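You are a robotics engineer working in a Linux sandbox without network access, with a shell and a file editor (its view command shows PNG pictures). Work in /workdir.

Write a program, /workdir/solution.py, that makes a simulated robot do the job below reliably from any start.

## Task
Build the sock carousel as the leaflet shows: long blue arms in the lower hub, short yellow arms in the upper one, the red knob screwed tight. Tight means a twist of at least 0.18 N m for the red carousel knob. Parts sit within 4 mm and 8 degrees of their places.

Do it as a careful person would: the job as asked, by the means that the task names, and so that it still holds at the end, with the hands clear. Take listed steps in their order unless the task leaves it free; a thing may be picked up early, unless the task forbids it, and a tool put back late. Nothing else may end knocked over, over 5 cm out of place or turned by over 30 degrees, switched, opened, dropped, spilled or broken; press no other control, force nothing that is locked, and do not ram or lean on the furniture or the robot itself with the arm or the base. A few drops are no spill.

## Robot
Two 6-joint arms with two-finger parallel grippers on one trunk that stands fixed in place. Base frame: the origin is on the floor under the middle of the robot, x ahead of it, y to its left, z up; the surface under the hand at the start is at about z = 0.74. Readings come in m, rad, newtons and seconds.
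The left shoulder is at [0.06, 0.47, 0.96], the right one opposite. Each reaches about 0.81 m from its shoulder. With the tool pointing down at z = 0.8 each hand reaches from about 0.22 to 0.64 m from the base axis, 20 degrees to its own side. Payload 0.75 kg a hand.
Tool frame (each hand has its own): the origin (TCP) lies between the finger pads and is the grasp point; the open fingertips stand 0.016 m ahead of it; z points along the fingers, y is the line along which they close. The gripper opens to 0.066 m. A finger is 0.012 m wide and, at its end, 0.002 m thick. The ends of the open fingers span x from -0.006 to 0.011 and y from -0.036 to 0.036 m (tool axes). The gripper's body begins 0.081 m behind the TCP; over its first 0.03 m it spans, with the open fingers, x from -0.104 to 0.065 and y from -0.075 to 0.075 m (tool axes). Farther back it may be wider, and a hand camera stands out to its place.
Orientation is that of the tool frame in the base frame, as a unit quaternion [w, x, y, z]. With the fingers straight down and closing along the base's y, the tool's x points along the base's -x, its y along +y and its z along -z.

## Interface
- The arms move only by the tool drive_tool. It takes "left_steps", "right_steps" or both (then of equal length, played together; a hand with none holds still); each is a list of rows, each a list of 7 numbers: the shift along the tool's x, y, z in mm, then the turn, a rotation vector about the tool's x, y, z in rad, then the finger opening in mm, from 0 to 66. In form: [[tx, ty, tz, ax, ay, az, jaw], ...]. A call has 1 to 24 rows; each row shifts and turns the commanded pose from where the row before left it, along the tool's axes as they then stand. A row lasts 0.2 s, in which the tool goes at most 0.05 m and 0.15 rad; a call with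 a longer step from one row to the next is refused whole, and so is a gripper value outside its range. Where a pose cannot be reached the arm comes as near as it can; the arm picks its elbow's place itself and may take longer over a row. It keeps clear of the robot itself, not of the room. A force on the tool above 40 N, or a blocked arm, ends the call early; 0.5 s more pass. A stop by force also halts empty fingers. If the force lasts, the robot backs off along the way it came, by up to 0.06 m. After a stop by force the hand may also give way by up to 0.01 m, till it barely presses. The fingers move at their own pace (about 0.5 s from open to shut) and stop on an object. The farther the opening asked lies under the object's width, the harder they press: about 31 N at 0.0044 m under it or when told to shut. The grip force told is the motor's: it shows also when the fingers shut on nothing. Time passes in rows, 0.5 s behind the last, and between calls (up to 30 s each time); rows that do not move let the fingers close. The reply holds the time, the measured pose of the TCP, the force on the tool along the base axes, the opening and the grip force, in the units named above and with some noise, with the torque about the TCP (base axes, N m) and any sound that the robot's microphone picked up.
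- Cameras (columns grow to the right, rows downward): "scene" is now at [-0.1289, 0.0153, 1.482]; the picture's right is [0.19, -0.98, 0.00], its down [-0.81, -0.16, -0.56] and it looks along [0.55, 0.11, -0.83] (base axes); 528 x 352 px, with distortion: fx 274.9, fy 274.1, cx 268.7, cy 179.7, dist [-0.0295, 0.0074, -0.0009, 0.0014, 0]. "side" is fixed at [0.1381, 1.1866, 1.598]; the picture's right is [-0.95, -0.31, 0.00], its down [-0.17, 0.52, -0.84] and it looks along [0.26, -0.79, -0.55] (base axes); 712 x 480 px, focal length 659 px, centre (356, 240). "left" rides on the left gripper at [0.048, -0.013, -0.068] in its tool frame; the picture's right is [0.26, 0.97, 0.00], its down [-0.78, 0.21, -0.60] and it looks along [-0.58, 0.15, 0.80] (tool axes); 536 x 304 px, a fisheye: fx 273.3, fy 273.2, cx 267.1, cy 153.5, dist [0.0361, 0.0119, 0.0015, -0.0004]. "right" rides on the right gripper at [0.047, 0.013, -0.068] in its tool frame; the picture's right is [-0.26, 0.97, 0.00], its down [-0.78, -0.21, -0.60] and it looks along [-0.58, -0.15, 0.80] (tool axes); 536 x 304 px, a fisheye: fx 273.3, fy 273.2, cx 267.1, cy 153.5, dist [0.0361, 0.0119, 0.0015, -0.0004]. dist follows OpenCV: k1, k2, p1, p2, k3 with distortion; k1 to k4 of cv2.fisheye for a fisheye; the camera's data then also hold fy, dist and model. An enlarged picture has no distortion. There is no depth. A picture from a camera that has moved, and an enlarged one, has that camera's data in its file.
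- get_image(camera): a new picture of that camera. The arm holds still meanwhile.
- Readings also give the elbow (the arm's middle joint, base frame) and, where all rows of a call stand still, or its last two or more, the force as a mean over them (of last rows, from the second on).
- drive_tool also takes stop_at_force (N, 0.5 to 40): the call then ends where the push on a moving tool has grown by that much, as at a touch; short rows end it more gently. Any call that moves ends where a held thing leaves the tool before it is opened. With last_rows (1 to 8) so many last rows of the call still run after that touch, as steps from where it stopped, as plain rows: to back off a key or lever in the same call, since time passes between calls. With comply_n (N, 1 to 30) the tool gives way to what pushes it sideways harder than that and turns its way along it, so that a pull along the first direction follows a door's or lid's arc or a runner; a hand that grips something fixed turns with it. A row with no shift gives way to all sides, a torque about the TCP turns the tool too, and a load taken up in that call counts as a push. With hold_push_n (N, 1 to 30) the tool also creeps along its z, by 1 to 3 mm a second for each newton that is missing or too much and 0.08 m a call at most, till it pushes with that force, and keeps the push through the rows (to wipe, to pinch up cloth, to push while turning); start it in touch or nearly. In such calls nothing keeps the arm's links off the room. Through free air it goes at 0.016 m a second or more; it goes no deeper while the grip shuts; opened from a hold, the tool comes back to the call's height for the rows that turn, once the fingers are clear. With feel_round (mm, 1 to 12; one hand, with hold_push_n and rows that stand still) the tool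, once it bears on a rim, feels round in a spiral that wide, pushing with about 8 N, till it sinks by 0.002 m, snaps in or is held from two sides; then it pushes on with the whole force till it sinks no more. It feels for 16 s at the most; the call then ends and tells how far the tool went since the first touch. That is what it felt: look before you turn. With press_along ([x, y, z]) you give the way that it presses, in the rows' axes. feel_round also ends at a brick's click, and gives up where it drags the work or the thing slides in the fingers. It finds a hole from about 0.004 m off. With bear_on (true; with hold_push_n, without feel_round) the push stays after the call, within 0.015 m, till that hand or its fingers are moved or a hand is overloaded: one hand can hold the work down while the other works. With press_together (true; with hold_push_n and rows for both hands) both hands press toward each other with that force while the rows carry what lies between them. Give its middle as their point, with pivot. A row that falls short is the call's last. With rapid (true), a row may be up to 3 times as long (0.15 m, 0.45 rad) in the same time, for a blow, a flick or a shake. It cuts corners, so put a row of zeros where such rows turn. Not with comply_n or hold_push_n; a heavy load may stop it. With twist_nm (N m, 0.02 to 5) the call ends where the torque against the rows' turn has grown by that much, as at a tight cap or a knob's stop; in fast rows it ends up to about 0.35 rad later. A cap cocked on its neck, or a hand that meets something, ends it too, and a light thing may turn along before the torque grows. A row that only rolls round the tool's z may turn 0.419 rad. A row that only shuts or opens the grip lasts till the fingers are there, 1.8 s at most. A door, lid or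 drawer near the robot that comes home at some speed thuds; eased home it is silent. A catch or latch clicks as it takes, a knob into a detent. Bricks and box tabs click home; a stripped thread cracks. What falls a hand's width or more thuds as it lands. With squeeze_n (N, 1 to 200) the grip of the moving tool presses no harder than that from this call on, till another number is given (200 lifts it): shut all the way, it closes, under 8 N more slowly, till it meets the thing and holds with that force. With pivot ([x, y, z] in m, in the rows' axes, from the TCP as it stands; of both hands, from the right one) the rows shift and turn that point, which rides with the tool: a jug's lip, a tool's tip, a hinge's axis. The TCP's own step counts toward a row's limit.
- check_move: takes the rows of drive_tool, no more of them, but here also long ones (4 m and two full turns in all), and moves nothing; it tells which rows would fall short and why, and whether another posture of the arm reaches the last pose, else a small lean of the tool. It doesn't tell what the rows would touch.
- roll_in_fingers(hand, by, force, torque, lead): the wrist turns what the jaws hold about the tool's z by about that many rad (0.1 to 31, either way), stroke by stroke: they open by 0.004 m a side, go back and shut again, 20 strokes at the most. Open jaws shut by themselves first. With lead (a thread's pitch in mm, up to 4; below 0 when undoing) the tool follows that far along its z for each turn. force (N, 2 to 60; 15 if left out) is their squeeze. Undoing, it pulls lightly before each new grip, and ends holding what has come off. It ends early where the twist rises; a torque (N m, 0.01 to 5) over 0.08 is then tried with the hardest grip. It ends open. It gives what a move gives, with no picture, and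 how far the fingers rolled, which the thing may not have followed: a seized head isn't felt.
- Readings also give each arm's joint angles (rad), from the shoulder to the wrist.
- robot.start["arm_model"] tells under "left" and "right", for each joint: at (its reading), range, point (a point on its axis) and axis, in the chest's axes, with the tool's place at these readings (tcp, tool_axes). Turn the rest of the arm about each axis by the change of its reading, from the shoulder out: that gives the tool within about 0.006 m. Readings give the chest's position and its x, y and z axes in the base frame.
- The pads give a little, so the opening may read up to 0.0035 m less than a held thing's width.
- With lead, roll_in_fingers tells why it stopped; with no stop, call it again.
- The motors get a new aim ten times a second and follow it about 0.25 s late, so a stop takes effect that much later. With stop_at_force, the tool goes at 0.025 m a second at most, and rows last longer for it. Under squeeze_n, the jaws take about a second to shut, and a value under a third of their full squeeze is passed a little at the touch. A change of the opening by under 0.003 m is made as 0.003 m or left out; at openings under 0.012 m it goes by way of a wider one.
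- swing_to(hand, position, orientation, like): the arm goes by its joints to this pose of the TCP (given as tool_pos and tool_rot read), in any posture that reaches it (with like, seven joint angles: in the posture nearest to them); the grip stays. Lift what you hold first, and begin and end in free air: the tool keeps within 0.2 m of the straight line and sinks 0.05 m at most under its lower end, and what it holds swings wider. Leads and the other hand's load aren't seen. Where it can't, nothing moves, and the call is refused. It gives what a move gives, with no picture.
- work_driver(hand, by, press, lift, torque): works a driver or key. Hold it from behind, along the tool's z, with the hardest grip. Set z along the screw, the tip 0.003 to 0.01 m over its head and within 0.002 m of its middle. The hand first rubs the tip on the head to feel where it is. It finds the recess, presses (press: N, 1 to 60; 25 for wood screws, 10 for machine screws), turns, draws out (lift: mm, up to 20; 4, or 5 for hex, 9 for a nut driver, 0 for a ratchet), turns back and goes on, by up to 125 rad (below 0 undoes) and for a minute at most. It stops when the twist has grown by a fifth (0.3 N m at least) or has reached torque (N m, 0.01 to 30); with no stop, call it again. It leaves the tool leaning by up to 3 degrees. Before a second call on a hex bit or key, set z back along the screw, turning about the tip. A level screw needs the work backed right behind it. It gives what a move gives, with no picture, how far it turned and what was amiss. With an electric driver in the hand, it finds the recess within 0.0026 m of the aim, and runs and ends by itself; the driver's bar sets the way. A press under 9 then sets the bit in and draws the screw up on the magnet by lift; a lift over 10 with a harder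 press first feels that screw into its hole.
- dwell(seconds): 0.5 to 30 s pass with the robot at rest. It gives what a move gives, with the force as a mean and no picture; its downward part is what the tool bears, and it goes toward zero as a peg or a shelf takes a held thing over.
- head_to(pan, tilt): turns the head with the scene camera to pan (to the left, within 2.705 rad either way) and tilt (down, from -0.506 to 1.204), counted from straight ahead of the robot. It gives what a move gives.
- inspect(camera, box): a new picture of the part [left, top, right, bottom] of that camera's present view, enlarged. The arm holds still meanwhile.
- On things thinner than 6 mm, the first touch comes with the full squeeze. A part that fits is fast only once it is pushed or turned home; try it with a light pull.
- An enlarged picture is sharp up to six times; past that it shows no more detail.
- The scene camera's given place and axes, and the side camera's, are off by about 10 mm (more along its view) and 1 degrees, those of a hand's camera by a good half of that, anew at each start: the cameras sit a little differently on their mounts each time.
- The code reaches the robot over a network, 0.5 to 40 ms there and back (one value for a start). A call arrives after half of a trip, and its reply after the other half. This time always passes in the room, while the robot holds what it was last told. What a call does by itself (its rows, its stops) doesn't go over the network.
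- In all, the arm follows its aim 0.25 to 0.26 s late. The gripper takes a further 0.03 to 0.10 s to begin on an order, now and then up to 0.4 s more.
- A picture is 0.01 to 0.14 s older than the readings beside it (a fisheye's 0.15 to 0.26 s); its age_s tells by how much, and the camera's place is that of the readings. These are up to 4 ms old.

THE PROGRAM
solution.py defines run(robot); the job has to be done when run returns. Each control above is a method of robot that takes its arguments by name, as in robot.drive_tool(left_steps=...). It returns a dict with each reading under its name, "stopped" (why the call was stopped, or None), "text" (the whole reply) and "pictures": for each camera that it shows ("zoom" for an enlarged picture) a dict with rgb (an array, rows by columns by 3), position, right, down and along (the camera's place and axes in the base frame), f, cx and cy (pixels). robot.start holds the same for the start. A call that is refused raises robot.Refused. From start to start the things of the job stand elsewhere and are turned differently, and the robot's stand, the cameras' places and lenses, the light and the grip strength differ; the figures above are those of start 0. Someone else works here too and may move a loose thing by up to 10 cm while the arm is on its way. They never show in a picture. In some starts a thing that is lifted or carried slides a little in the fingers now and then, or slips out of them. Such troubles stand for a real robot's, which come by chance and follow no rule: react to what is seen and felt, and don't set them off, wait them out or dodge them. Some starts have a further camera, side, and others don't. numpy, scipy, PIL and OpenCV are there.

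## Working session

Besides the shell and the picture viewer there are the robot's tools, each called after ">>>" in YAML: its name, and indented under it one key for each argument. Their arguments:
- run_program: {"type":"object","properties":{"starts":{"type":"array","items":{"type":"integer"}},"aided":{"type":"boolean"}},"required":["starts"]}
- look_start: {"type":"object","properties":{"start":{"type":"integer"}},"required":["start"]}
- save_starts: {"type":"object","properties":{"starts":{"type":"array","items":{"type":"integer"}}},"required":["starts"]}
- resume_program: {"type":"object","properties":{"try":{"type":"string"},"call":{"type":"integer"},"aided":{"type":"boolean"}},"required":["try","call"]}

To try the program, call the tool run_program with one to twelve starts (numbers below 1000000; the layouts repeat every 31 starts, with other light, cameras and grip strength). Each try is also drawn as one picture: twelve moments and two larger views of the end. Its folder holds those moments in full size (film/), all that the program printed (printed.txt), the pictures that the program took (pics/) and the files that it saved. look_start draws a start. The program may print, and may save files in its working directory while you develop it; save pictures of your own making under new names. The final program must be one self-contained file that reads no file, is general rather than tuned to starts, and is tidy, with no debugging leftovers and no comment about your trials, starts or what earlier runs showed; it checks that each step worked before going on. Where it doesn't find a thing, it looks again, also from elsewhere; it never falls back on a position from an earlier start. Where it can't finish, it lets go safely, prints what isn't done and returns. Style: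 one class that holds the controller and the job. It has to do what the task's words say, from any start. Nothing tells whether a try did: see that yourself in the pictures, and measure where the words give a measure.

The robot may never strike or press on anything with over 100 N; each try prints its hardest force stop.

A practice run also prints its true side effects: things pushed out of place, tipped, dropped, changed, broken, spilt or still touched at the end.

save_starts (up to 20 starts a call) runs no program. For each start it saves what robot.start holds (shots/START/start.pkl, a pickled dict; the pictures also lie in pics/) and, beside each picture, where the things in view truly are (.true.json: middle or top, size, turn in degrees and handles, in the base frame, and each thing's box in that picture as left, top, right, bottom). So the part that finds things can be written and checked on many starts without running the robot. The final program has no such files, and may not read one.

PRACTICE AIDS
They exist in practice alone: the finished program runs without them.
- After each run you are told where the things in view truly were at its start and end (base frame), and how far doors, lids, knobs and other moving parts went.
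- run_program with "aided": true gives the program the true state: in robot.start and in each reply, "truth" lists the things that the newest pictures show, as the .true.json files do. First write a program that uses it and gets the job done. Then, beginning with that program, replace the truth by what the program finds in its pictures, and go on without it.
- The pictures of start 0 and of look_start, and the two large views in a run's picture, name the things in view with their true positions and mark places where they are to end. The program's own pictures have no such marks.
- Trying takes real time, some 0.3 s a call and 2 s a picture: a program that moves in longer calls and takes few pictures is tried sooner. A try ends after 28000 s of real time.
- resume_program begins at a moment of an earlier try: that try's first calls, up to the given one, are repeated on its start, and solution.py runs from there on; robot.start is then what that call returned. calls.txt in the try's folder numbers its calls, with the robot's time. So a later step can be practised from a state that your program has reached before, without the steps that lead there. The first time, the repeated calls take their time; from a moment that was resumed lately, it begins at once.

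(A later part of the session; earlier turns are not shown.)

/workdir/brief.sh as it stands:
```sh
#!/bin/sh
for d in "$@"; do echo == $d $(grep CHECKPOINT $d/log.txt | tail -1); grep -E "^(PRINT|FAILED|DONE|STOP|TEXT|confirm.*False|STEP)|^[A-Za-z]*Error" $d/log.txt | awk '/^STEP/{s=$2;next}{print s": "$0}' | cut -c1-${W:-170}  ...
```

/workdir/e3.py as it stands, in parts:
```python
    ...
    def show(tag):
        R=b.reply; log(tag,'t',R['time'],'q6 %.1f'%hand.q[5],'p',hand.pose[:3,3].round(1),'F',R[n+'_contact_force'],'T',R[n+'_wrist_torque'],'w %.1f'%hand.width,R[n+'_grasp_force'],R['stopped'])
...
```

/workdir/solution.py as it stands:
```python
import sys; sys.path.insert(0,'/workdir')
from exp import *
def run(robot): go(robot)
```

>>> run_program:
  starts: [62,63,64,68,70,71,73,74,76]

```text
start 62: the program ran to its end; ended at 1659 s after 1311 calls; force stops 0; side effects: none; picture: runs/028_start62/film.png
truly, at the start (base frame, m): carousel foot middle [0.397, 0.048, 0.859], turned -35.0 degrees; blue hub middle [0.399, 0.443, 0.76], turned 121.0 degrees; long blue peg arm middle [0.647, 0.501, 0.756], turned -29.0 degrees; long blue peg arm middle [0.345, 0.332, 0.756], turned -66.0 degrees; long blue peg arm middle [0.57, 0.362, 0.768], turned -3.0 degrees; long blue peg arm middle [0.568, 0.322, 0.768], turned -3.0 degrees; long blue peg arm middle [0.515, 0.244, 0.763], turned -54.0 degrees; yellow hub middle [0.413, -0.231, 0.76], turned 77.0 degrees; short yellow peg arm middle [0.532, -0.087, 0.748], turned 16.0 degrees; short yellow peg arm middle [0.551, -0.195, 0.768], turned 0.0 degrees; short yellow peg arm middle [0.551, -0.235, 0.768], turned 0.0 degrees; short yellow peg arm middle [0.551, -0.275, 0.768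], turned 0.0 degrees; short yellow peg arm middle [0.569, -0.386, 0.749], turned 149.0 degrees; white carousel post middle [0.49, 0.423, 0.785], turned 88.0 degrees; white flanged spool middle [0.432, -0.112, 0.776], turned -34.0 degrees; teal hub cover middle [0.435, -0.324, 0.761], turned -90.0 degrees
truly, at the end (base frame, m): carousel foot middle [0.399, 0.073, 0.859], turned -41.0 degrees; blue hub middle [0.399, 0.073, 0.847], turned 44.0 degrees; long blue peg arm middle [0.386, -0.003, 0.853], turned -100.0 degrees; long blue peg arm middle [0.323, 0.062, 0.851], turned -172.0 degrees; long blue peg arm middle [0.467, 0.037, 0.853], turned -28.0 degrees; long blue peg arm middle [0.454, 0.126, 0.852], turned 44.0 degrees; long blue peg arm middle [0.365, 0.142, 0.85], turned 116.0 degrees; yellow hub middle [0.399, 0.072, 0.927], turned 44.0 degrees; short yellow peg arm middle [0.441, 0.114, 0.932], turned 44.0 degrees; short yellow peg arm middle [0.339, 0.065, 0.932], turned -172.0 degrees; short yellow peg arm middle [0.373, 0.126, 0.932], turned 116.0 degrees; short yellow peg arm middle [0.388, 0.014, 0.933], turned -100.0 degrees; short yellow peg arm middle [0.451, 0.044, 0.933], turned -28.0 degrees; white carousel post middle [0.399, 0.073, 0.798], turned 89.0 degrees; white flanged spool middle [0.399, 0.072, 0.887], turned -94.0 degrees; teal hub cover middle [0.399, 0.072, 0.952], turned -31.0 degrees

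start 63: the program ran to its end; ended at 1778 s after 1382 calls; force stops 0; side effects: none; picture: runs/028_start63/film.png
truly, at the start (base frame, m): carousel foot middle [0.512, 0.087, 0.859], turned 96.0 degrees; blue hub middle [0.461, 0.443, 0.76], turned -173.0 degrees; long blue peg arm middle [0.632, 0.536, 0.744], turned -6.0 degrees; long blue peg arm middle [0.618, 0.415, 0.768], turned 0.0 degrees; long blue peg arm middle [0.401, 0.284, 0.756], turned 72.0 degrees; long blue peg arm middle [0.618, 0.335, 0.768], turned 0.0 degrees; long blue peg arm middle [0.493, 0.333, 0.764], turned -133.0 degrees; yellow hub middle [0.485, -0.235, 0.76], turned -90.0 degrees; short yellow peg arm middle [0.601, -0.155, 0.768], turned 0.0 degrees; short yellow peg arm middle [0.42, -0.275, 0.749], turned -89.0 degrees; short yellow peg arm middle [0.601, -0.235, 0.768], turned 0.0 degrees; short yellow peg arm middle [0.601, -0.275, 0.768], turned 0.0 degrees; short yellow peg arm middle [0.601, -0.386, 0.749], turned 128.0 degrees; white carousel post middle [0.392, 0.381, 0.777], turned -164.0 degrees; white flanged spool middle [0.385, -0.191, 0.768], turned -126.0 degrees; teal hub cover middle [0.504, -0.331, 0.761], turned -160.0 degrees
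truly, at the end (base frame, m): carousel foot middle [0.45, 0.12, 0.859], turned 89.0 degrees; blue hub middle [0.449, 0.12, 0.848], turned -59.0 degrees; long blue peg arm middle [0.399, 0.062, 0.851], turned -131.0 degrees; long blue peg arm middle [0.457, 0.196, 0.853], turned 85.0 degrees; long blue peg arm middle [0.524, 0.137, 0.852], turned 13.0 degrees; long blue peg arm middle [0.379, 0.15, 0.852], turned 157.0 degrees; long blue peg arm middle [0.489, 0.054, 0.851], turned -59.0 degrees; yellow hub middle [0.45, 0.12, 0.928], turned -60.0 degrees; short yellow peg arm middle [0.456, 0.18, 0.933], turned 84.0 degrees; short yellow peg arm middle [0.48, 0.069, 0.932], turned -60.0 degrees; short yellow peg arm middle [0.396, 0.145, 0.933], turned 156.0 degrees; short yellow peg arm middle [0.411, 0.076, 0.932], turned -132.0 degrees; short yellow peg arm middle [0.509, 0.133, 0.932], turned 12.0 degrees; white carousel post middle [0.45, 0.12, 0.798], turned 136.0 degrees; white flanged spool middle [0.45, 0.12, 0.888], turned -127.0 degrees; teal hub cover middle [0.45, 0.12, 0.953], turned -164.0 degrees

start 64: the program ran to its end; ended at 2015 s after 1569 calls; force stops 0; side effects: none; picture: runs/028_start64/film.png
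truly, at the start (base frame, m): carousel foot middle [0.487, -0.034, 0.859], turned 88.0 degrees; blue hub middle [0.361, 0.418, 0.757], turned 67.0 degrees; long blue peg arm middle [0.554, 0.457, 0.759], turned 170.0 degrees; long blue peg arm middle [0.568, 0.365, 0.768], turned 0.0 degrees; long blue peg arm middle [0.568, 0.325, 0.768], turned 0.0 degrees; long blue peg arm middle [0.568, 0.285, 0.768], turned 0.0 degrees; long blue peg arm middle [0.572, 0.205, 0.763], turned -139.0 degrees; yellow hub middle [0.445, -0.292, 0.76], turned -87.0 degrees; short yellow peg arm middle [0.556, -0.206, 0.768], turned 3.0 degrees; short yellow peg arm middle [0.559, -0.246, 0.768], turned 3.0 degrees; short yellow peg arm middle [0.561, -0.286, 0.768], turned 3.0 degrees; short yellow peg arm middle [0.563, -0.326, 0.768], turned 3.0 degrees; short yellow peg arm middle [0.565, -0.366, 0.768], turned 3.0 degrees; white carousel post middle [0.336, 0.315, 0.777], turned 128.0 degrees; white flanged spool middle [0.352, -0.161, 0.768], turned -35.0 degrees; teal hub cover middle [0.446, -0.365, 0.761], turned 86.0 degrees
truly, at the end (base frame, m): carousel foot middle [0.394, 0.066, 0.859], turned 80.0 degrees; blue hub middle [0.394, 0.065, 0.847], turned 124.0 degrees; long blue peg arm middle [0.441, 0.126, 0.853], turned 52.0 degrees; long blue peg arm middle [0.466, 0.039, 0.852], turned -20.0 degrees; long blue peg arm middle [0.351, 0.129, 0.853], turned 124.0 degrees; long blue peg arm middle [0.391, -0.011, 0.85], turned -92.0 degrees; long blue peg arm middle [0.32, 0.044, 0.851], turned -164.0 degrees; yellow hub middle [0.394, 0.066, 0.927], turned 122.0 degrees; short yellow peg arm middle [0.39, 0.006, 0.932], turned -94.0 degrees; short yellow peg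 arm middle [0.336, 0.052, 0.932], turned -166.0 degrees; short yellow peg arm middle [0.45, 0.044, 0.932], turned -22.0 degrees; short yellow peg arm middle [0.362, 0.117, 0.933], turned 122.0 degrees; short yellow peg arm middle [0.433, 0.112, 0.933], turned 50.0 degrees; white carousel post middle [0.394, 0.066, 0.798], turned -15.0 degrees; white flanged spool middle [0.394, 0.066, 0.887], turned 44.0 degrees; teal hub cover middle [0.395, 0.066, 0.952], turned 158.0 degrees

start 68: the program ran to its end; ended at 1922 s after 1490 calls; force stops 0; side effects: none; picture: runs/028_start68/film.png
truly, at the start (base frame, m): carousel foot middle [0.482, 0.006, 0.859], turned -39.0 degrees; blue hub middle [0.421, 0.262, 0.758], turned -8.0 degrees; long blue peg arm middle [0.396, 0.418, 0.756], turned 53.0 degrees; long blue peg arm middle [0.622, 0.462, 0.749], turned 11.0 degrees; long blue peg arm middle [0.618, 0.325, 0.768], turned 0.0 degrees; long blue peg arm middle [0.618, 0.285, 0.768], turned 0.0 degrees; long blue peg arm middle [0.618, 0.245, 0.768], turned 0.0 degrees; yellow hub middle [0.51, -0.314, 0.76], turned 84.0 degrees; short yellow peg arm middle [0.589, -0.15, 0.75], turned -162.0 degrees; short yellow peg arm middle [0.601, -0.245, 0.768], turned 0.0 degrees; short yellow peg arm middle [0.601, -0.285, 0.768], turned 0.0 degrees; short yellow peg arm middle [0.601, -0.325, 0.768], turned 0.0 degrees; short yellow peg arm middle [0.601, -0.365, 0.768], turned 0.0 degrees; white carousel post middle [0.436, 0.332, 0.785], turned 67.0 degrees; white flanged spool middle [0.406, -0.181, 0.768], turned -74.0 degrees; teal hub cover middle [0.451, -0.402, 0.761], turned 7.0 degrees
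truly, at the end (base frame, m): carousel foot middle [0.422, 0.109, 0.859], turned -42.0 degrees; blue hub middle [0.422, 0.109, 0.847], turned -113.0 degrees; long blue peg arm middle [0.487, 0.149, 0.852], turned 31.0 degrees; long blue peg arm middle [0.392, 0.039, 0.852], turned -113.0 degrees; long blue peg arm middle [0.345, 0.116, 0.851], turned 175.0 degrees; long blue peg arm middle [0.405, 0.184, 0.85], turned 103.0 degrees; long blue peg arm middle [0.48, 0.059, 0.853], turned -41.0 degrees; yellow hub middle [0.422, 0.109, 0.927], turned -115.0 degrees; short yellow peg arm middle [0.474, 0.138, 0.932], turned 29.0 degrees; short yellow peg arm middle [0.397, 0.055, 0.933], turned -115.0 degrees; short yellow peg arm middle [0.411, 0.168, 0.932], turned 101.0 degrees; short yellow peg arm middle [0.363, 0.116, 0.932], turned 173.0 degrees; short yellow peg arm middle [0.466, 0.068, 0.933], turned -43.0 degrees; white carousel post middle [0.423, 0.109, 0.798], turned 14.0 degrees; white flanged spool middle [0.422, 0.109, 0.887], turned -14.0 degrees; teal hub cover middle [0.422, 0.109, 0.952], turned 65.0 degrees

start 70: the program ran to its end; ended at 1620 s after 1276 calls; force stops 0; side effects: none; picture: runs/028_start70/film.png
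truly, at the start (base frame, m): carousel foot middle [0.569, 0.087, 0.859], turned -75.0 degrees; blue hub middle [0.494, 0.524, 0.752], turned -11.0 degrees; long blue peg arm middle [0.634, 0.491, 0.762], turned -99.0 degrees; long blue peg arm middle [0.595, 0.376, 0.768], turned -2.0 degrees; long blue peg arm middle [0.389, 0.413, 0.756], turned -118.0 degrees; long blue peg arm middle [0.522, 0.258, 0.764], turned -111.0 degrees; long blue peg arm middle [0.617, 0.296, 0.764], turned -86.0 degrees; yellow hub middle [0.432, -0.231, 0.76], turned -149.0 degrees; short yellow peg arm middle [0.601, -0.155, 0.768], turned 0.0 degrees; short yellow peg arm middle [0.601, -0.195, 0.768], turned 0.0 degrees; short yellow peg arm middle [0.601, -0.235, 0.768], turned 0.0 degrees; short yellow peg arm middle [0.492, -0.301, 0.752], turned -7.0 degrees; short yellow peg arm middle [0.534, -0.349, 0.752], turned 174.0 degrees; white carousel post middle [0.689, 0.476, 0.785], turned 163.0 degrees; white flanged spool middle [0.49, -0.112, 0.776], turned 3.0 degrees; teal hub cover middle [0.417, -0.353, 0.756], turned 161.0 degrees
truly, at the end (base frame, m): carousel foot middle [0.441, 0.107, 0.859], turned -76.0 degrees; blue hub middle [0.441, 0.108, 0.847], turned 67.0 degrees; long blue peg arm middle [0.383, 0.158, 0.851], turned 139.0 degrees; long blue peg arm middle [0.471, 0.178, 0.85], turned 67.0 degrees; long blue peg arm middle [0.375, 0.068, 0.852], turned -149.0 degrees; long blue peg arm middle [0.459, 0.033, 0.853], turned -77.0 degrees; long blue peg arm middle [0.518, 0.101, 0.852], turned -5.0 degrees; yellow hub middle [0.44, 0.107, 0.928], turned -139.0 degrees; short yellow peg arm middle [0.453, 0.166, 0.931], turned 77.0 degrees; short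 yellow peg arm middle [0.395, 0.068, 0.933], turned -139.0 degrees; short yellow peg arm middle [0.389, 0.138, 0.93], turned 149.0 degrees; short yellow peg arm middle [0.458, -0.443, 0.744], turned -1.0 degrees; short yellow peg arm middle [0.539, -0.373, 0.75], turned 153.0 degrees; white carousel post middle [0.441, 0.107, 0.798], turned 129.0 degrees; white flanged spool middle [0.441, 0.107, 0.887], turned -46.0 degrees; teal hub cover middle [0.417, -0.353, 0.756], turned 161.0 degrees

start 71: the program ran to its end; ended at 2198 s after 1732 calls; force stops 0; side effects: none; picture: runs/028_start71/film.png
truly, at the start (base frame, m): carousel foot middle [0.511, 0.071, 0.859], turned -130.0 degrees; blue hub middle [0.493, 0.437, 0.76], turned -92.0 degrees; long blue peg arm middle [0.626, 0.443, 0.768], turned -2.0 degrees; long blue peg arm middle [0.531, 0.508, 0.759], turned 25.0 degrees; long blue peg arm middle [0.472, 0.37, 0.764], turned -171.0 degrees; long blue peg arm middle [0.543, 0.305, 0.766], turned -177.0 degrees; long blue peg arm middle [0.62, 0.258, 0.766], turned 163.0 degrees; yellow hub middle [0.505, -0.238, 0.76], turned -89.0 degrees; short yellow peg arm middle [0.534, -0.152, 0.752], turned 138.0 degrees; short yellow peg arm middle [0.621, -0.197, 0.768], turned 1.0 degrees; short yellow peg arm middle [0.621, -0.237, 0.768], turned 1.0 degrees; short yellow peg arm middle [0.621, -0.277, 0.768], turned 1.0 degrees; short yellow peg arm middle [0.622, -0.317, 0.768], turned 1.0 degrees; white carousel post middle [0.404, 0.493, 0.777], turned 112.0 degrees; white flanged spool middle [0.392, -0.206, 0.768], turned -155.0 degrees; teal hub cover middle [0.439, -0.32, 0.753], turned -84.0 degrees
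truly, at the end (base frame, m): carousel foot middle [0.444, 0.115, 0.859], turned -135.0 degrees; blue hub middle [0.444, 0.115, 0.848], turned 171.0 degrees; long blue peg arm middle [0.41, 0.047, 0.853], turned -117.0 degrees; long blue peg arm middle [0.369, 0.127, 0.853], turned 171.0 degrees; long blue peg arm middle [0.432, 0.191, 0.851], turned 99.0 degrees; long blue peg arm middle [0.512, 0.151, 0.85], turned 27.0 degrees; long blue peg arm middle [0.499, 0.061, 0.851], turned -45.0 degrees; yellow hub middle [0.444, 0.116, 0.927], turned -114.0 degrees; short yellow peg arm middle [0.497, 0.145, 0.932], turned 30.0 degrees; short yellow peg arm middle [0.385, 0.123, 0.933], turned 174.0 degrees; short yellow peg arm middle [0.42, 0.062, 0.933], turned -114.0 degrees; short yellow peg arm middle [0.489, 0.076, 0.932], turned -42.0 degrees; short yellow peg arm middle [0.433, 0.174, 0.932], turned 102.0 degrees; white carousel post middle [0.445, 0.115, 0.798], turned 130.0 degrees; white flanged spool middle [0.444, 0.115, 0.888], turned -132.0 degrees; teal hub cover middle [0.444, 0.116, 0.952], turned -32.0 degrees

start 73: the program ran to its end; ended at 978 s after 757 calls; force stops 0; side effects: sa long is still touched; picture: runs/028_start73/film.png
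truly, at the start (base frame, m): carousel foot middle [0.509, -0.046, 0.859], turned 85.0 degrees; blue hub middle [0.502, 0.331, 0.76], turned 77.0 degrees; long blue peg arm middle [0.519, 0.433, 0.744], turned 179.0 degrees; long blue peg arm middle [0.653, 0.425, 0.759], turned 29.0 degrees; long blue peg arm middle [0.402, 0.372, 0.756], turned -88.0 degrees; long blue peg arm middle [0.62, 0.24, 0.768], turned -1.0 degrees; long blue peg arm middle [0.62, 0.2, 0.768], turned -1.0 degrees; yellow hub middle [0.505, -0.321, 0.76], turned -43.0 degrees; short yellow peg arm middle [0.612, -0.259, 0.768], turned -1.0 degrees; short yellow peg arm middle [0.612, -0.315, 0.768], turned 171.0 degrees; short yellow peg arm middle [0.443, -0.371, 0.752], turned 98.0 degrees; short yellow peg arm middle [0.61, -0.379, 0.768], turned -1.0 degrees; short yellow peg arm middle [0.609, -0.419, 0.768], turned -1.0 degrees; white carousel post middle [0.565, 0.279, 0.785], turned -119.0 degrees; white flanged spool middle [0.469, -0.228, 0.776], turned 120.0 degrees; teal hub cover middle [0.493, -0.426, 0.761], turned -91.0 degrees
truly, at the end (base frame, m): carousel foot middle [0.441, -0.107, 0.859], turned 85.0 degrees; blue hub middle [0.442, -0.107, 0.848], turned 94.0 degrees; long blue peg arm middle [0.576, -0.525, 0.758], turned 150.0 degrees; long blue peg arm middle [0.491, -0.166, 0.851], turned -50.0 degrees; long blue peg arm middle [0.437, -0.031, 0.853], turned 94.0 degrees; long blue peg arm middle [0.367, -0.088, 0.851], turned 166.0 degrees; long blue peg arm middle [0.4, -0.172, 0.85], turned -122.0 degrees; yellow hub middle [0.505, -0.321, 0.76], turned -43.0 degrees; short yellow peg arm middle [0.612, -0.259, 0.768], turned -1.0 degrees; short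 yellow peg arm middle [0.612, -0.315, 0.768], turned 171.0 degrees; short yellow peg arm middle [0.445, -0.377, 0.752], turned 100.0 degrees; short yellow peg arm middle [0.61, -0.379, 0.768], turned -1.0 degrees; short yellow peg arm middle [0.609, -0.419, 0.768], turned -1.0 degrees; white carousel post middle [0.441, -0.107, 0.798], turned -165.0 degrees; white flanged spool middle [0.466, -0.52, 0.768], turned 117.0 degrees; teal hub cover middle [0.493, -0.426, 0.761], turned -91.0 degrees

start 74: the program ran to its end; ended at 2052 s after 1580 calls; force stops 0; side effects: none; picture: runs/028_start74/film.png
truly, at the start (base frame, m): carousel foot middle [0.533, 0.077, 0.859], turned -67.0 degrees; blue hub middle [0.418, 0.49, 0.758], turned -40.0 degrees; long blue peg arm middle [0.537, 0.481, 0.764], turned 87.0 degrees; long blue peg arm middle [0.399, 0.282, 0.744], turned -104.0 degrees; long blue peg arm middle [0.462, 0.381, 0.764], turned 171.0 degrees; long blue peg arm middle [0.618, 0.335, 0.768], turned 0.0 degrees; long blue peg arm middle [0.623, 0.188, 0.744], turned 8.0 degrees; yellow hub middle [0.476, -0.228, 0.76], turned -88.0 degrees; short yellow peg arm middle [0.562, -0.16, 0.767], turned 155.0 degrees; short yellow peg arm middle [0.419, -0.232, 0.752], turned -100.0 degrees; short yellow peg arm middle [0.592, -0.224, 0.768], turned 2.0 degrees; short yellow peg arm middle [0.593, -0.264, 0.768], turned 2.0 degrees; short yellow peg arm middle [0.577, -0.342, 0.764], turned -147.0 degrees; white carousel post middle [0.618, 0.495, 0.785], turned -20.0 degrees; white flanged spool middle [0.419, -0.116, 0.776], turned 98.0 degrees; teal hub cover middle [0.479, -0.317, 0.761], turned -88.0 degrees
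truly, at the end (base frame, m): carousel foot middle [0.447, 0.12, 0.859], turned -70.0 degrees; blue hub middle [0.446, 0.12, 0.848], turned 176.0 degrees; long blue peg arm middle [0.505, 0.07, 0.853], turned -40.0 degrees; long blue peg arm middle [0.417, 0.049, 0.853], turned -112.0 degrees; long blue peg arm middle [0.511, 0.16, 0.851], turned 32.0 degrees; long blue peg arm middle [0.429, 0.194, 0.85], turned 104.0 degrees; long blue peg arm middle [0.37, 0.125, 0.851], turned 176.0 degrees; yellow hub middle [0.447, 0.12, 0.927], turned 177.0 degrees; short yellow peg arm middle [0.431, 0.177, 0.932], turned 105.0 degrees; short yellow peg arm middle [0.496, 0.153, 0.932], turned 33.0 degrees; short yellow peg arm middle [0.493, 0.082, 0.933], turned -39.0 degrees; short yellow peg arm middle [0.425, 0.064, 0.933], turned -111.0 degrees; short yellow peg arm middle [0.387, 0.122, 0.932], turned 177.0 degrees; white carousel post middle [0.447, 0.12, 0.798], turned -11.0 degrees; white flanged spool middle [0.447, 0.119, 0.887], turned 105.0 degrees; teal hub cover middle [0.447, 0.119, 0.952], turned -27.0 degrees

start 76: the program ran to its end; ended at 2232 s after 1711 calls; force stops 0; side effects: none; picture: runs/028_start76/film.png
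truly, at the start (base frame, m): carousel foot middle [0.577, -0.016, 0.859], turned -19.0 degrees; blue hub middle [0.564, 0.397, 0.76], turned 160.0 degrees; long blue peg arm middle [0.459, 0.295, 0.764], turned 178.0 degrees; long blue peg arm middle [0.415, 0.415, 0.756], turned -171.0 degrees; long blue peg arm middle [0.618, 0.275, 0.768], turned 0.0 degrees; long blue peg arm middle [0.618, 0.235, 0.768], turned 0.0 degrees; long blue peg arm middle [0.623, 0.109, 0.744], turned 155.0 degrees; yellow hub middle [0.497, -0.339, 0.76], turned -96.0 degrees; short yellow peg arm middle [0.416, -0.27, 0.744], turned 91.0 degrees; short yellow peg arm middle [0.446, -0.369, 0.764], turned -94.0 degrees; short yellow peg arm middle [0.612, -0.351, 0.768], turned -6.0 degrees; short yellow peg arm middle [0.608, -0.391, 0.768], turned -6.0 degrees; short yellow peg arm middle [0.604, -0.43, 0.768], turned -6.0 degrees; white carousel post middle [0.444, 0.251, 0.785], turned 11.0 degrees; white flanged spool middle [0.513, -0.216, 0.776], turned -96.0 degrees; teal hub cover middle [0.488, -0.427, 0.761], turned -96.0 degrees
truly, at the end (base frame, m): carousel foot middle [0.439, -0.11, 0.859], turned -22.0 degrees; blue hub middle [0.439, -0.109, 0.848], turned -154.0 degrees; long blue peg arm middle [0.474, -0.041, 0.852], turned 62.0 degrees; long blue peg arm middle [0.514, -0.122, 0.853], turned -10.0 degrees; long blue peg arm middle [0.386, -0.054, 0.851], turned 134.0 degrees; long blue peg arm middle [0.37, -0.143, 0.851], turned -154.0 degrees; long blue peg arm middle [0.449, -0.185, 0.852], turned -82.0 degrees; yellow hub middle [0.439, -0.11, 0.927], turned -155.0 degrees; short yellow peg arm middle [0.398, -0.067, 0.932], turned 133.0 degrees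; short yellow peg arm middle [0.468, -0.058, 0.932], turned 61.0 degrees; short yellow peg arm middle [0.385, -0.135, 0.932], turned -155.0 degrees; short yellow peg arm middle [0.498, -0.122, 0.933], turned -11.0 degrees; short yellow peg arm middle [0.446, -0.169, 0.933], turned -83.0 degrees; white carousel post middle [0.439, -0.11, 0.798], turned -61.0 degrees; white flanged spool middle [0.439, -0.11, 0.887], turned 51.0 degrees; teal hub cover middle [0.439, -0.11, 0.952], turned -140.0 degrees
```

```bash
cd /workdir; N=14 W=150 ./brief.sh runs/028* | grep -v "TEXT.*torque grew\|STOP.*torque grew"
```

```text
== runs/028_start62 CHECKPOINT 20 call 1307 t 1652.5 real 3985 cpu 260 mem 295
20: DONE
== runs/028_start63 CHECKPOINT 20 call 1378 t 1771.3 real 4154 cpu 299 mem 361
6: PRINT Setback: the blue arm is no longer in its place. ['add_arm', 'fetch', 'pick_up', 'take', 'glance']
6: PRINT Setback: the blue arm is no longer in its place. ['add_arm', 'fetch', 'pick_up', 'take', 'glance']
20: DONE
== runs/028_start64 CHECKPOINT 20 call 1565 t 2008.7 real 4820 cpu 306 mem 318
11: PRINT Setback: the yellow arm cannot be handed over. ['add_arm', 'fetch', 'hand_over', 'meeting']
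20: DONE
== runs/028_start68 CHECKPOINT 20 call 1486 t 1916.0 real 4611 cpu 342 mem 358
15: PRINT Setback: the yellow arm does not go in. ['add_arm', 'insert', 'enter']
20: DONE
== runs/028_start70 CHECKPOINT 13 call 1120 t 1413.1 real 3303 cpu 259 mem 315
12: PRINT Setback: the yellow arm was missed. ['add_arm', 'fetch', 'hand_over', 'take']
12: PRINT Setback: a straight move is out of reach. ['add_arm', 'insert', 'enter', 'align', 'glide']
14: PRINT Setback: the yellow arm is no longer in its place. ['add_arm', 'fetch', 'hand_over', 'take', 'glance']
14: PRINT Setback: the yellow arm slipped out of the fingers. ['add_arm', 'fetch', 'pick_up', 'glide', 'follow', 'drive', 'check', 'miss']
14: STOP swing_to stopped (right hand): the held thing left the tool; the commanded pose is now the measured one
14: TEXT 1195 swing_to stopped (right hand): the held thing left the tool; the commanded pose is now the measured one
14: PRINT Setback: stopped (right hand): the held thing left the tool; the commanded pose is now the measured one. ['recover', 'empty_hands', 'swing',
14: PRINT Setback: the yellow arm was missed. ['add_arm', 'fetch', 'pick_up', 'take']
14: PRINT Setback: the yellow arm was missed. ['add_arm', 'fetch', 'pick_up', 'take']
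14: FAILED Traceback (most recent call last):
14: RuntimeError: too many setbacks
== runs/028_start71 CHECKPOINT 20 call 1727 t 2191.3 real 5212 cpu 372 mem 391
1: PRINT Setback: the knob was missed. ['set_foot', 'make_room', 'move_aside', 'pick_up', 'take']
1: PRINT Setback: the knob was missed. ['recover', 'set_foot', 'make_room', 'move_aside', 'pick_up', 'take']
11: PRINT Setback: the yellow arm cannot be handed over. ['add_arm', 'fetch', 'hand_over', 'meeting']
12: PRINT Setback: the yellow arm is no longer in its place. ['add_arm', 'fetch', 'hand_over', 'take', 'glance']
17: PRINT Setback: the knob was missed. ['set_knob', 'onto_rod', 'fetch', 'pick_up', 'take']
17: PRINT Setback: the knob was missed. ['set_knob', 'onto_rod', 'fetch', 'pick_up', 'take']
17: PRINT Setback: the knob was missed. ['set_knob', 'onto_rod', 'fetch', 'pick_up', 'take']
20: DONE
== runs/028_start73 CHECKPOINT 7 call 607 t 795.0 real 1832 cpu 169 mem 272
8: PRINT Setback: the blue arm does not go in. ['add_arm', 'insert', 'enter']
8: PRINT Setback: no place to put the blue arm down. ['recover', 'empty_hands', 'put_down']
8: PRINT Setback: no place to put the blue arm down. ['recover', 'empty_hands', 'put_down']
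8: PRINT Setback: no place to put the blue arm down. ['recover', 'empty_hands', 'put_down']
8: PRINT Setback: no place to put the blue arm down. ['recover', 'empty_hands', 'put_down']
8: FAILED Traceback (most recent call last):
8: RuntimeError: too many setbacks
== runs/028_start74 CHECKPOINT 20 call 1576 t 2045.7 real 4748 cpu 338 mem 284
4: PRINT Setback: the blue arm is no longer in its place. ['add_arm', 'fetch', 'hand_over', 'take', 'glance']
5: TEXT 481 drive_tool the left wrist leant on something, up to 6 N
5: TEXT 482 drive_tool the left wrist leant on something, up to 16 N
5: TEXT 483 drive_tool the left wrist leant on something, up to 20 N
5: TEXT 484 drive_tool the left wrist leant on something, up to 37 N | hardest press of base, trunk or arm so far: 37 N
5: STOP drive_tool stopped in row 4 (left hand): the arm was blocked (hand on something outside); the commanded pose is now the measured one
5: TEXT 485 drive_tool the left wrist leant on something, up to 47 N | hardest press of base, trunk or arm so far: 47 N | stops so far: 1 | stopped in
5: PRINT Setback: stopped in row 4 (left hand): the arm was blocked (hand on something outside); the commanded pose is now the measured one. ['add_arm
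5: TEXT 486 swing_to hardest press of base, trunk or arm so far: 47 N | stops so far: 1
5: TEXT 487 swing_to hardest press of base, trunk or arm so far: 47 N | stops so far: 1
5: TEXT 488 drive_tool hardest press of base, trunk or arm so far: 47 N | stops so far: 1
5: TEXT 489 swing_to hardest press of base, trunk or arm so far: 47 N | stops so far: 1
5: TEXT 490 swing_to hardest press of base, trunk or arm so far: 47 N | stops so far: 1
5: TEXT 491 drive_tool hardest press of base, trunk or arm so far: 47 N | stops so far: 1
== runs/028_start76 CHECKPOINT 20 call 1708 t 2228.6 real 5136 cpu 376 mem 396
0: PRINT Setback: the yellow hub is no longer in its place. ['prepare', 'calibrate_all', 'calibrate_on']
0: PRINT Setback: the yellow hub is no longer in its place. ['prepare', 'calibrate_all', 'calibrate_on']
6: PRINT Setback: the blue arm is no longer in its place. ['add_arm', 'fetch', 'hand_over', 'take', 'glance']
15: PRINT Setback: the yellow arm is no longer in its place. ['add_arm', 'fetch', 'hand_over', 'take', 'glance']
20: DONE
```

```bash
cd /workdir && cat > show.sh <<'E'
#!/bin/sh
# show.sh run from-pattern lines [exclude]
sed -n "/$2/,\$p" runs/$1/log.txt | sed "s/b'[^']*'//g; s/b\"[^\"]*\"//g" | grep -av "${4:-zzzz}" | head -$3 | cut -c1-${W:-200}
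E
chmod +x show.sh; grep -a -B14 -A1 "TEXT 481" runs/028_start74/log.txt | sed "s/b'[^']*'//g" | cut -c1-220; grep -a -A12 "TEXT 485" runs/028_start74/log.txt | grep -av TEXT | sed "s/b'[^']*'//g"| cut -c1-250; echo; grep -a "PRINT" runs/028_start74/log.txt | cut -c1-300
```

```text
  creep [-0.2  0.  -4. ] cmd [-1.8 -1.7 -4. ] -> [-0.8  0.  -2.4] F [3.7, -2.0, 5.3]
 sink False 2.8 of 20.0 extra calls -3
 observe [73] True 0.99 0.72 [0.88] part [ 0.1 -0.   3.8  0.   2.2  0. ] work [-0. -0. -0.] [ 0.2  0.5 -0.7] cam [-3.4 -7.2 -1. ] sep 0 tip [-1.1  1.9 -2.5]
  creep [ 0.   0.  -4.9] cmd [ 0.1  0.1 -4.9] -> [-0.5  0.5 -2.2] F [4.1, -2.6, 5.3]
  creep [-0.2  0.3 -4.9] cmd [ 1.4  2.1 -4.9] -> [-0.8 -0.4  0. ] F [4.6, -4.1, 4.9]
  creep [-0.4 -0.2 -4.9] cmd [-2.1 -2.2 -4.9] -> [-0.6 -0.3  0.3] F [5.0, -2.0, 4.7]
  creep [-0.3 -0.2 -4.9] cmd [-0.3 -0.2 -4.9] -> [-0.3  0.2  0.1] F [5.6, -2.1, 4.5]
 sink True 17.6 of 19.8 extra calls 0
 observe [74] True 0.97 0.78 [0.89] part [ 1.5  0.  17.6 -0.   9.8 -0. ] work [-0.  0. -0.] [ 0.1  0.1 -1.1] cam [-3.  -6.8 -1.3] sep 0 tip [-2.   3.5 -3.2]
  glide left [554.  95. 895.] miss [ 0.2  0.7 -1. ] [-0.3 -0.2 -0. ] q [-42.  49.  61.  23.  40. -44.] F [-0.7, -0.2, -4.7] w 6.8
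 observe [75] True 0.84 0.98 [0.91] part [-0.5 -0.  -0.5 -0.  -0.2  0. ] work [-0.8  0.3 -0.8] [ 0.1 -0.2  6.6] cam [-4.3 -8.4 -1.7] sep 0 tip [-0.9  0.3 29.6]
  glide left [552. 101. 906.] miss [-0.3  1.  -1.8] [-0.4 -0.1  0. ] q [-45.  46.  68.  45.  35. -67.] F [9.2, -9.7, -2.3] w 6.8
  creep [ -0.3   0.7 -10.9] cmd [ -0.1   4.3 -24.9] -> [ 0.3 -0.3 -0.6] F [2.8, -3.2, 1.0]
 observe [76, 77] True 0.77 0.96 [0.89 0.88] part [ 0.6 -0.  -0.7 -0.  -0.2  0. ] work [ 1.2 -0.4 -0.5] [-0.4 -0.2 -0.1] cam [-3.5 -7.9 -1.3] [-3.2 -6.1 -1.5] sep 57 tip [-1.1  1.2 10.5]
TEXT 481 drive_tool the left wrist leant on something, up to 6 N
  creep [ 0.9 -1.5 -4.5] cmd [ -2.1  -2.3 -14. ] -> [-2.1  1.1 -4.6] F [2.8, -3.7, 4.1]
PRINT Setback: stopped in row 4 (left hand): the arm was blocked (hand on something outside); the commanded pose is now the measured one. ['add_arm', 'insert', 'enter', 'align', 'creep', 'shift', 'check']
  glide left [551.  98. 925.] miss [ 0.6 -0.2 -1.7] [ 0.  -0.2 -0.2] q [-45.  43.  75.  64.  27. -88.] F [-0.7, 0.4, -4.9] w 6.8
  glide left [444. 364. 794.] miss [ 1.  -0.8  0.5] [ 0.2 -0.2  0.2] q [  5.  44. 101. -57.  57. 137.] F [-6.6, 0.3, 3.7] w 6.8
  creep [ 0.  0. -5.] cmd [-0.1 -1.1 -5. ] -> [-0.4  0.3  0.2] F [-6.4, 0.5, 3.7]

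PRINT Setback: the blue arm is no longer in its place. ['add_arm', 'fetch', 'hand_over', 'take', 'glance']
PRINT Setback: stopped in row 4 (left hand): the arm was blocked (hand on something outside); the commanded pose is now the measured one. ['add_arm', 'insert', 'enter', 'align', 'creep', 'shift', 'check']
PRINT Setback: the yellow arm cannot be handed over. ['add_arm', 'fetch', 'hand_over', 'meeting']
```

```bash
cd /workdir && ./show.sh 028_start73 "STEP 8" 75 "creep\|find_turn"
```

```text
STEP 8 arm 5 of the blue hub
 examine 101 blue arm 0.98 [580.2 431.5 744.7] hd 178 tilt 92
plan blue arm [580. 431. 745.] ('left', 'right', (46, -11, 15, 0), (100, 4.7, -30, 0), 'room 2.8 cost 64', array([-12.,  54.,  74.,  16.,  55.,  70.])) 4.1s
 locate 103 arm 0.96 236 [580.01 431.52 744.73] [ 0.17  0.    0.03 -0.01  0.02  0.  ]
  glide left [534. 416. 781.] miss [ 1.2 -0.6 -0.5] [-0.2 -0.2 -0.2] q [-12.  51.  74.  16.  58.  71.] F [1.8, -0.6, 2.6] w 29.0
  jaw left (0, 200) 6.9 27.0 [-0.2  0.  -0.9]
  glide left [533. 416. 804.] miss [ 0.5 -0.6  1.1] [-0.2 -0.2 -0. ] q [-12.  49.  74.  15.  61.  72.] F [0.0, 0.6, -6.0] w 6.9
meeting [ -38.   50.   95.   20.  -62. -131.] [496.  60. 930.] 0.7s
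 refused swing_to it found no way there; nothing moved
 refused left [-12.  49.  74.  15.  61.  72.] -> [-25.  30.  88.  -0.  15. -12.] [571. 234. 943.] room 60 other [29. 45. 51. 12. 81. 76.]
 refused swing_to it found no way there; nothing moved
 refused left [-25.  30.  88.  -0.  15. -12.] -> [ -38.   50.   95.   20.  -62. -131.] [496.  60. 930.] room 60 other [29. 45. 51. 12. 81. 76.]
 refused swing_to it found no way there; nothing moved
 refused left [-25.  30.  88.  -0.  15. -12.] -> [-31.  40.  92.  10. -23. -72.] [575. 143. 931.] room 60 other [29. 45. 51. 12. 81. 76.]
 locate 105 arm 0.97 216 [497.97  36.64 894.16] [ 10.57  -5.98 -17.56   1.69   0.11   0.99]
  glide right [ 528.   65. 1007.] miss [-0.1  0.6 -1.4] [-0.1 -0.1 -0.1] q [ 48.  53.  64.  -5. -27.   7.] F [-8.1, -8.3, 1.2] w 27.8
  jaw right (0, 200) 6.2 27.3 [-1.4  1.3 -1.8]
  glide left [466. 101. 921.] miss [0.4 0.6 1.9] [0.1 0.1 0.2] q [ -35.   46.  107.   21.  -69. -130.] F [5.3, -5.4, -6.5] w 22.9
enter right blue arm cost=23.0 heading=23.0 q=[ 43.  53.  46. -12.  52.  25.] low=[ 43.  56.  50. -14.  46.  27.] slot=0 turn=0.0
 observe [106] False 0.68 0.17 [0.41] part [-0.3 -0.  -0.7 -0.  -0.7  0. ] work [-0.8  1.1 -4.6] [-0.5  0.4 -6.6] cam [  0.9  12.5 -11.7] sep 0 tip [ 4.8 -0.7 24.2]
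 observe [107] False 0.68 0.14 [0.46] part [-0.1  0.   0.   0.   0.4 -0. ] work [ 0.6  1.7 -4.6] [ 0.  -0.   3.4] cam [  6.3   8.2 -13.9] sep 0 tip [ 4.4 -1.4 24.1]
 observe [108] False 0.62 0.10 [0.34] part [-0.5 -0.  -0.9 -0.  -0.6  0. ] work [ -9.8   0.9 -12.1] [ 0.7 -0.3  9. ] cam [  1.2  11.5 -12.5] sep 0 tip [ 4.5 -1.6 22.6]
 observe [109] False 0.65 0.18 [0.45] part [-0.2 -0.   0.6  0.   0.5  0. ] work [ 0.2  5.1 -6.1] [ 0.5 -0.3  7.3] cam [  6.    8.1 -13.9] sep 0 tip [ 4.5 -1.8 23.4]
  glide right [554. -63. 923.] miss [-1.3 -0.  -1.5] [-0.1  0.2  0. ] q [ 43.  54.  44. -13.  53.  25.] F [-2.9, -1.9, -2.8] w 5.9
 observe [110] False 0.85 0.14 [0.54] part [-1.3  0.   2.3 -0.   0.5 -0. ] work [  7.4  -0.5 -10.3] [-0.4  0.1 -4.9] cam [ 12.1   2.3 -12. ] sep 0 tip [ 5.4 -2.2 30.6]
 observe [111] False 0.66 0.13 [0.4] part [-0.3 -0.   0.3  0.  -0.1  0. ] work [-1.3  5.4 -4.7] [0.5 0.  5.2] cam [  2.4  13.2 -11.7] sep 0 tip [ 6.6 -2.  30.1]
 observe [112] False 0.80 0.18 [0.55] part [-1.3  0.   2.2 -0.   0.6 -0. ] work [  8.    0.6 -10.7] [ 0.3  0.3 -2.5] cam [ 13.5   2.5 -12.7] sep 0 tip [ 5.9 -2.  33.6]
 observe [113] False 0.68 0.12 [0.39] part [-0.4  0.   1.2  0.   0.  -0. ] work [ -8.9   0.8 -15.4] [ 0.3 -0.1  1.2] cam [  2.7  13.6 -10.8] sep 0 tip [ 7.3 -2.  34. ]
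  glide right [556. -63. 935.] miss [-0.3 -0.1  0.9] [-0.1  0.   0. ] q [ 43.  53.  44. -13.  54.  25.] F [-1.1, -1.9, -4.0] w 5.9
 observe [114] False 0.77 0.43 [0.6] part [-0.5  0.   2.7 -0.   0.3 -0. ] work [ -0.4  10.6 -16.5] [ 0.2  0.6 12.6] cam [ 4.9 14.5 -9.3] sep 0 tip [ 8.1 -2.  38.9]
 observe [115] False 0.73 0.23 [0.55] part [ 0.  -0.   1.7  0.   0.5  0. ] work [0.1 0.5 0.6] [0.1 0.3 4.9] cam [  5.1  11.1 -11.7] sep 0 tip [ 9.1 -1.8 39.7]
 observe [116] False 0.90 0.11 [0.5] part [-1.2  0.   2.   0.   0.3 -0. ] work [ -2.6  10.3 -12.6] [ 0.6 -0.2  9.9] cam [  8.1  14.4 -10.1] sep 0 tip [ 8.5 -1.7 41.5]
 observe [117] False 0.74 0.29 [0.59] part [-0.  -0.   1.8  0.   0.4  0. ] work [0.4 0.4 0.2] [0.4 0.  4.7] cam [  5.2  11.  -11.8] sep 0 tip [ 9.8 -1.5 42.3]
  glide right [557. -62. 944.] miss [-0.3 -0.8 -2.9] [0.1 0.  0. ] q [ 43.  53.  42. -12.  55.  25.] F [-4.0, -3.4, -3.7] w 5.9
PRINT Setback: the blue arm does not go in. ['add_arm', 'insert', 'enter']
  glide right [558. -61. 950.] miss [-0.5 -0.2 -0.4] [-0.   0.1 -0. ] q [ 43.  53.  42. -13.  55.  25.] F [-4.0, -3.2, -4.1] w 5.9
  glide right [ 426. -460.  784.] miss [0.6 0.  1.6] [ 0.  -0.2  0.1] q [ 17.  40. 102. -37.  53. 133.] F [-0.7, -0.5, 3.0] w 5.9
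 sink True 23.3 of 25.0 extra calls 0
PRINT Setback: no place to put the blue arm down. ['recover', 'empty_hands', 'put_down']
  glide right [ 531. -540.  784.] miss [2.4 0.4 2.6] [-0.3  0.4 -0.2] q [ -2.  68.  46. -16.  93. 151.] F [-7.1, 0.2, 1.6] w 5.9
 sink True 22.9 of 25.0 extra calls 0
PRINT Setback: no place to put the blue arm down. ['recover', 'empty_hands', 'put_down']
  glide right [ 426. -460.  784.] miss [0.9 0.8 0.9] [-0.2  0.2  0.3] q [ 17.  41. 102. -37.  54. 133.] F [-4.8, -1.4, 2.6] w 5.9
 sink True 23.5 of 25.0 extra calls 0
PRINT Setback: no place to put the blue arm down. ['recover', 'empty_hands', 'put_down']
  glide right [ 531. -500.  784.] miss [-0.8  0.5  0. ] [ 0.3 -0.4 -0. ] q [  -8.   69.   42.   11.   96. -160.] F [-3.5, 0.0, 3.2] w 5.9
 sink True 25.3 of 25.0 extra calls 0
PRINT Setback: no place to put the blue arm down. ['recover', 'empty_hands', 'put_down']
FAILED Traceback (most recent call last):
  File "/workdir/exp.py", line 105, in go
    log('STEP',k,step[0]); b.persist(*step[1:]); b.checkpoint(k)
                           ~~~~~~~~~^^^^^^^^^^^
  File "/workdir/core.py", line 2453, in persist
    raise RuntimeError("too many setbacks")
RuntimeError: too many setbacks
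```

```bash
cd /workdir; ls; wc -l src/*.py; cat build.sh stub.sh brief.sh show.sh; ls runs | tail -12
```

```text
__pycache__
armfits.pkl
brief.sh
build.sh
cal0.pkl
cal2.pkl
cal5.pkl
core.py
dev.py
dry.py
e1.py
e2.py
e3.py
e4.py
ed.py
exp.py
hubfits.pkl
lib0.py
mont.py
old
pics
runs
sc.py
shots
show.sh
solution.py
src
start0
stub.sh
t1.py
t10.py
t11.py
t12.py
t13.py
t14.py
t15.py
t16.py
t17.py
t18.py
t19.py
t2.py
t20.py
t21.py
t22.py
t23.py
t24.py
t25.py
t3.py
t4.py
t5.py
t6.py
t7.py
t8.py
t9.py
tru.py
v
vis0.py
   190 src/10_geometry.py
    63 src/20_shapes.py
   166 src/25_models.py
   258 src/30_vision.py
    20 src/32_mosaic.py
   142 src/35_search.py
   301 src/40_motion.py
    81 src/50_looking.py
    66 src/55_calibrating.py
   194 src/60_finding.py
   310 src/70_handling.py
   411 src/75_placing.py
   205 src/80_arms.py
    94 src/90_job.py
  2501 total
#!/bin/sh
cd /workdir; cat src/*.py > core.py; python3 -c "import core"
#!/bin/sh
printf "import sys; sys.path.insert(0,'/workdir')\nfrom exp import *\ndef run(robot): %s\n" "$1" > /workdir/solution.py
cd /tmp && python3 -c "import runpy; runpy.run_path('/workdir/solution.py')['run']" && cat /workdir/solution.py
#!/bin/sh
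for d in "$@"; do echo == $d $(grep CHECKPOINT $d/log.txt | tail -1); grep -E "^(PRINT|FAILED|DONE|STOP|TEXT|confirm.*False|STEP)|^[A-Za-z]*Error" $d/log.txt | awk '/^STEP/{s=$2;next}{print s": "$0}' | cut -c1-${W:-170} | head -${N:-12}; done
#!/bin/sh
# show.sh run from-pattern lines [exclude]
sed -n "/$2/,\$p" runs/$1/log.txt | sed "s/b'[^']*'//g; s/b\"[^\"]*\"//g" | grep -av "${4:-zzzz}" | head -$3 | cut -c1-${W:-200}
027_start69
027_start72
027_start75
028_start62
028_start63
028_start64
028_start68
028_start70
028_start71
028_start73
028_start74
028_start76
```

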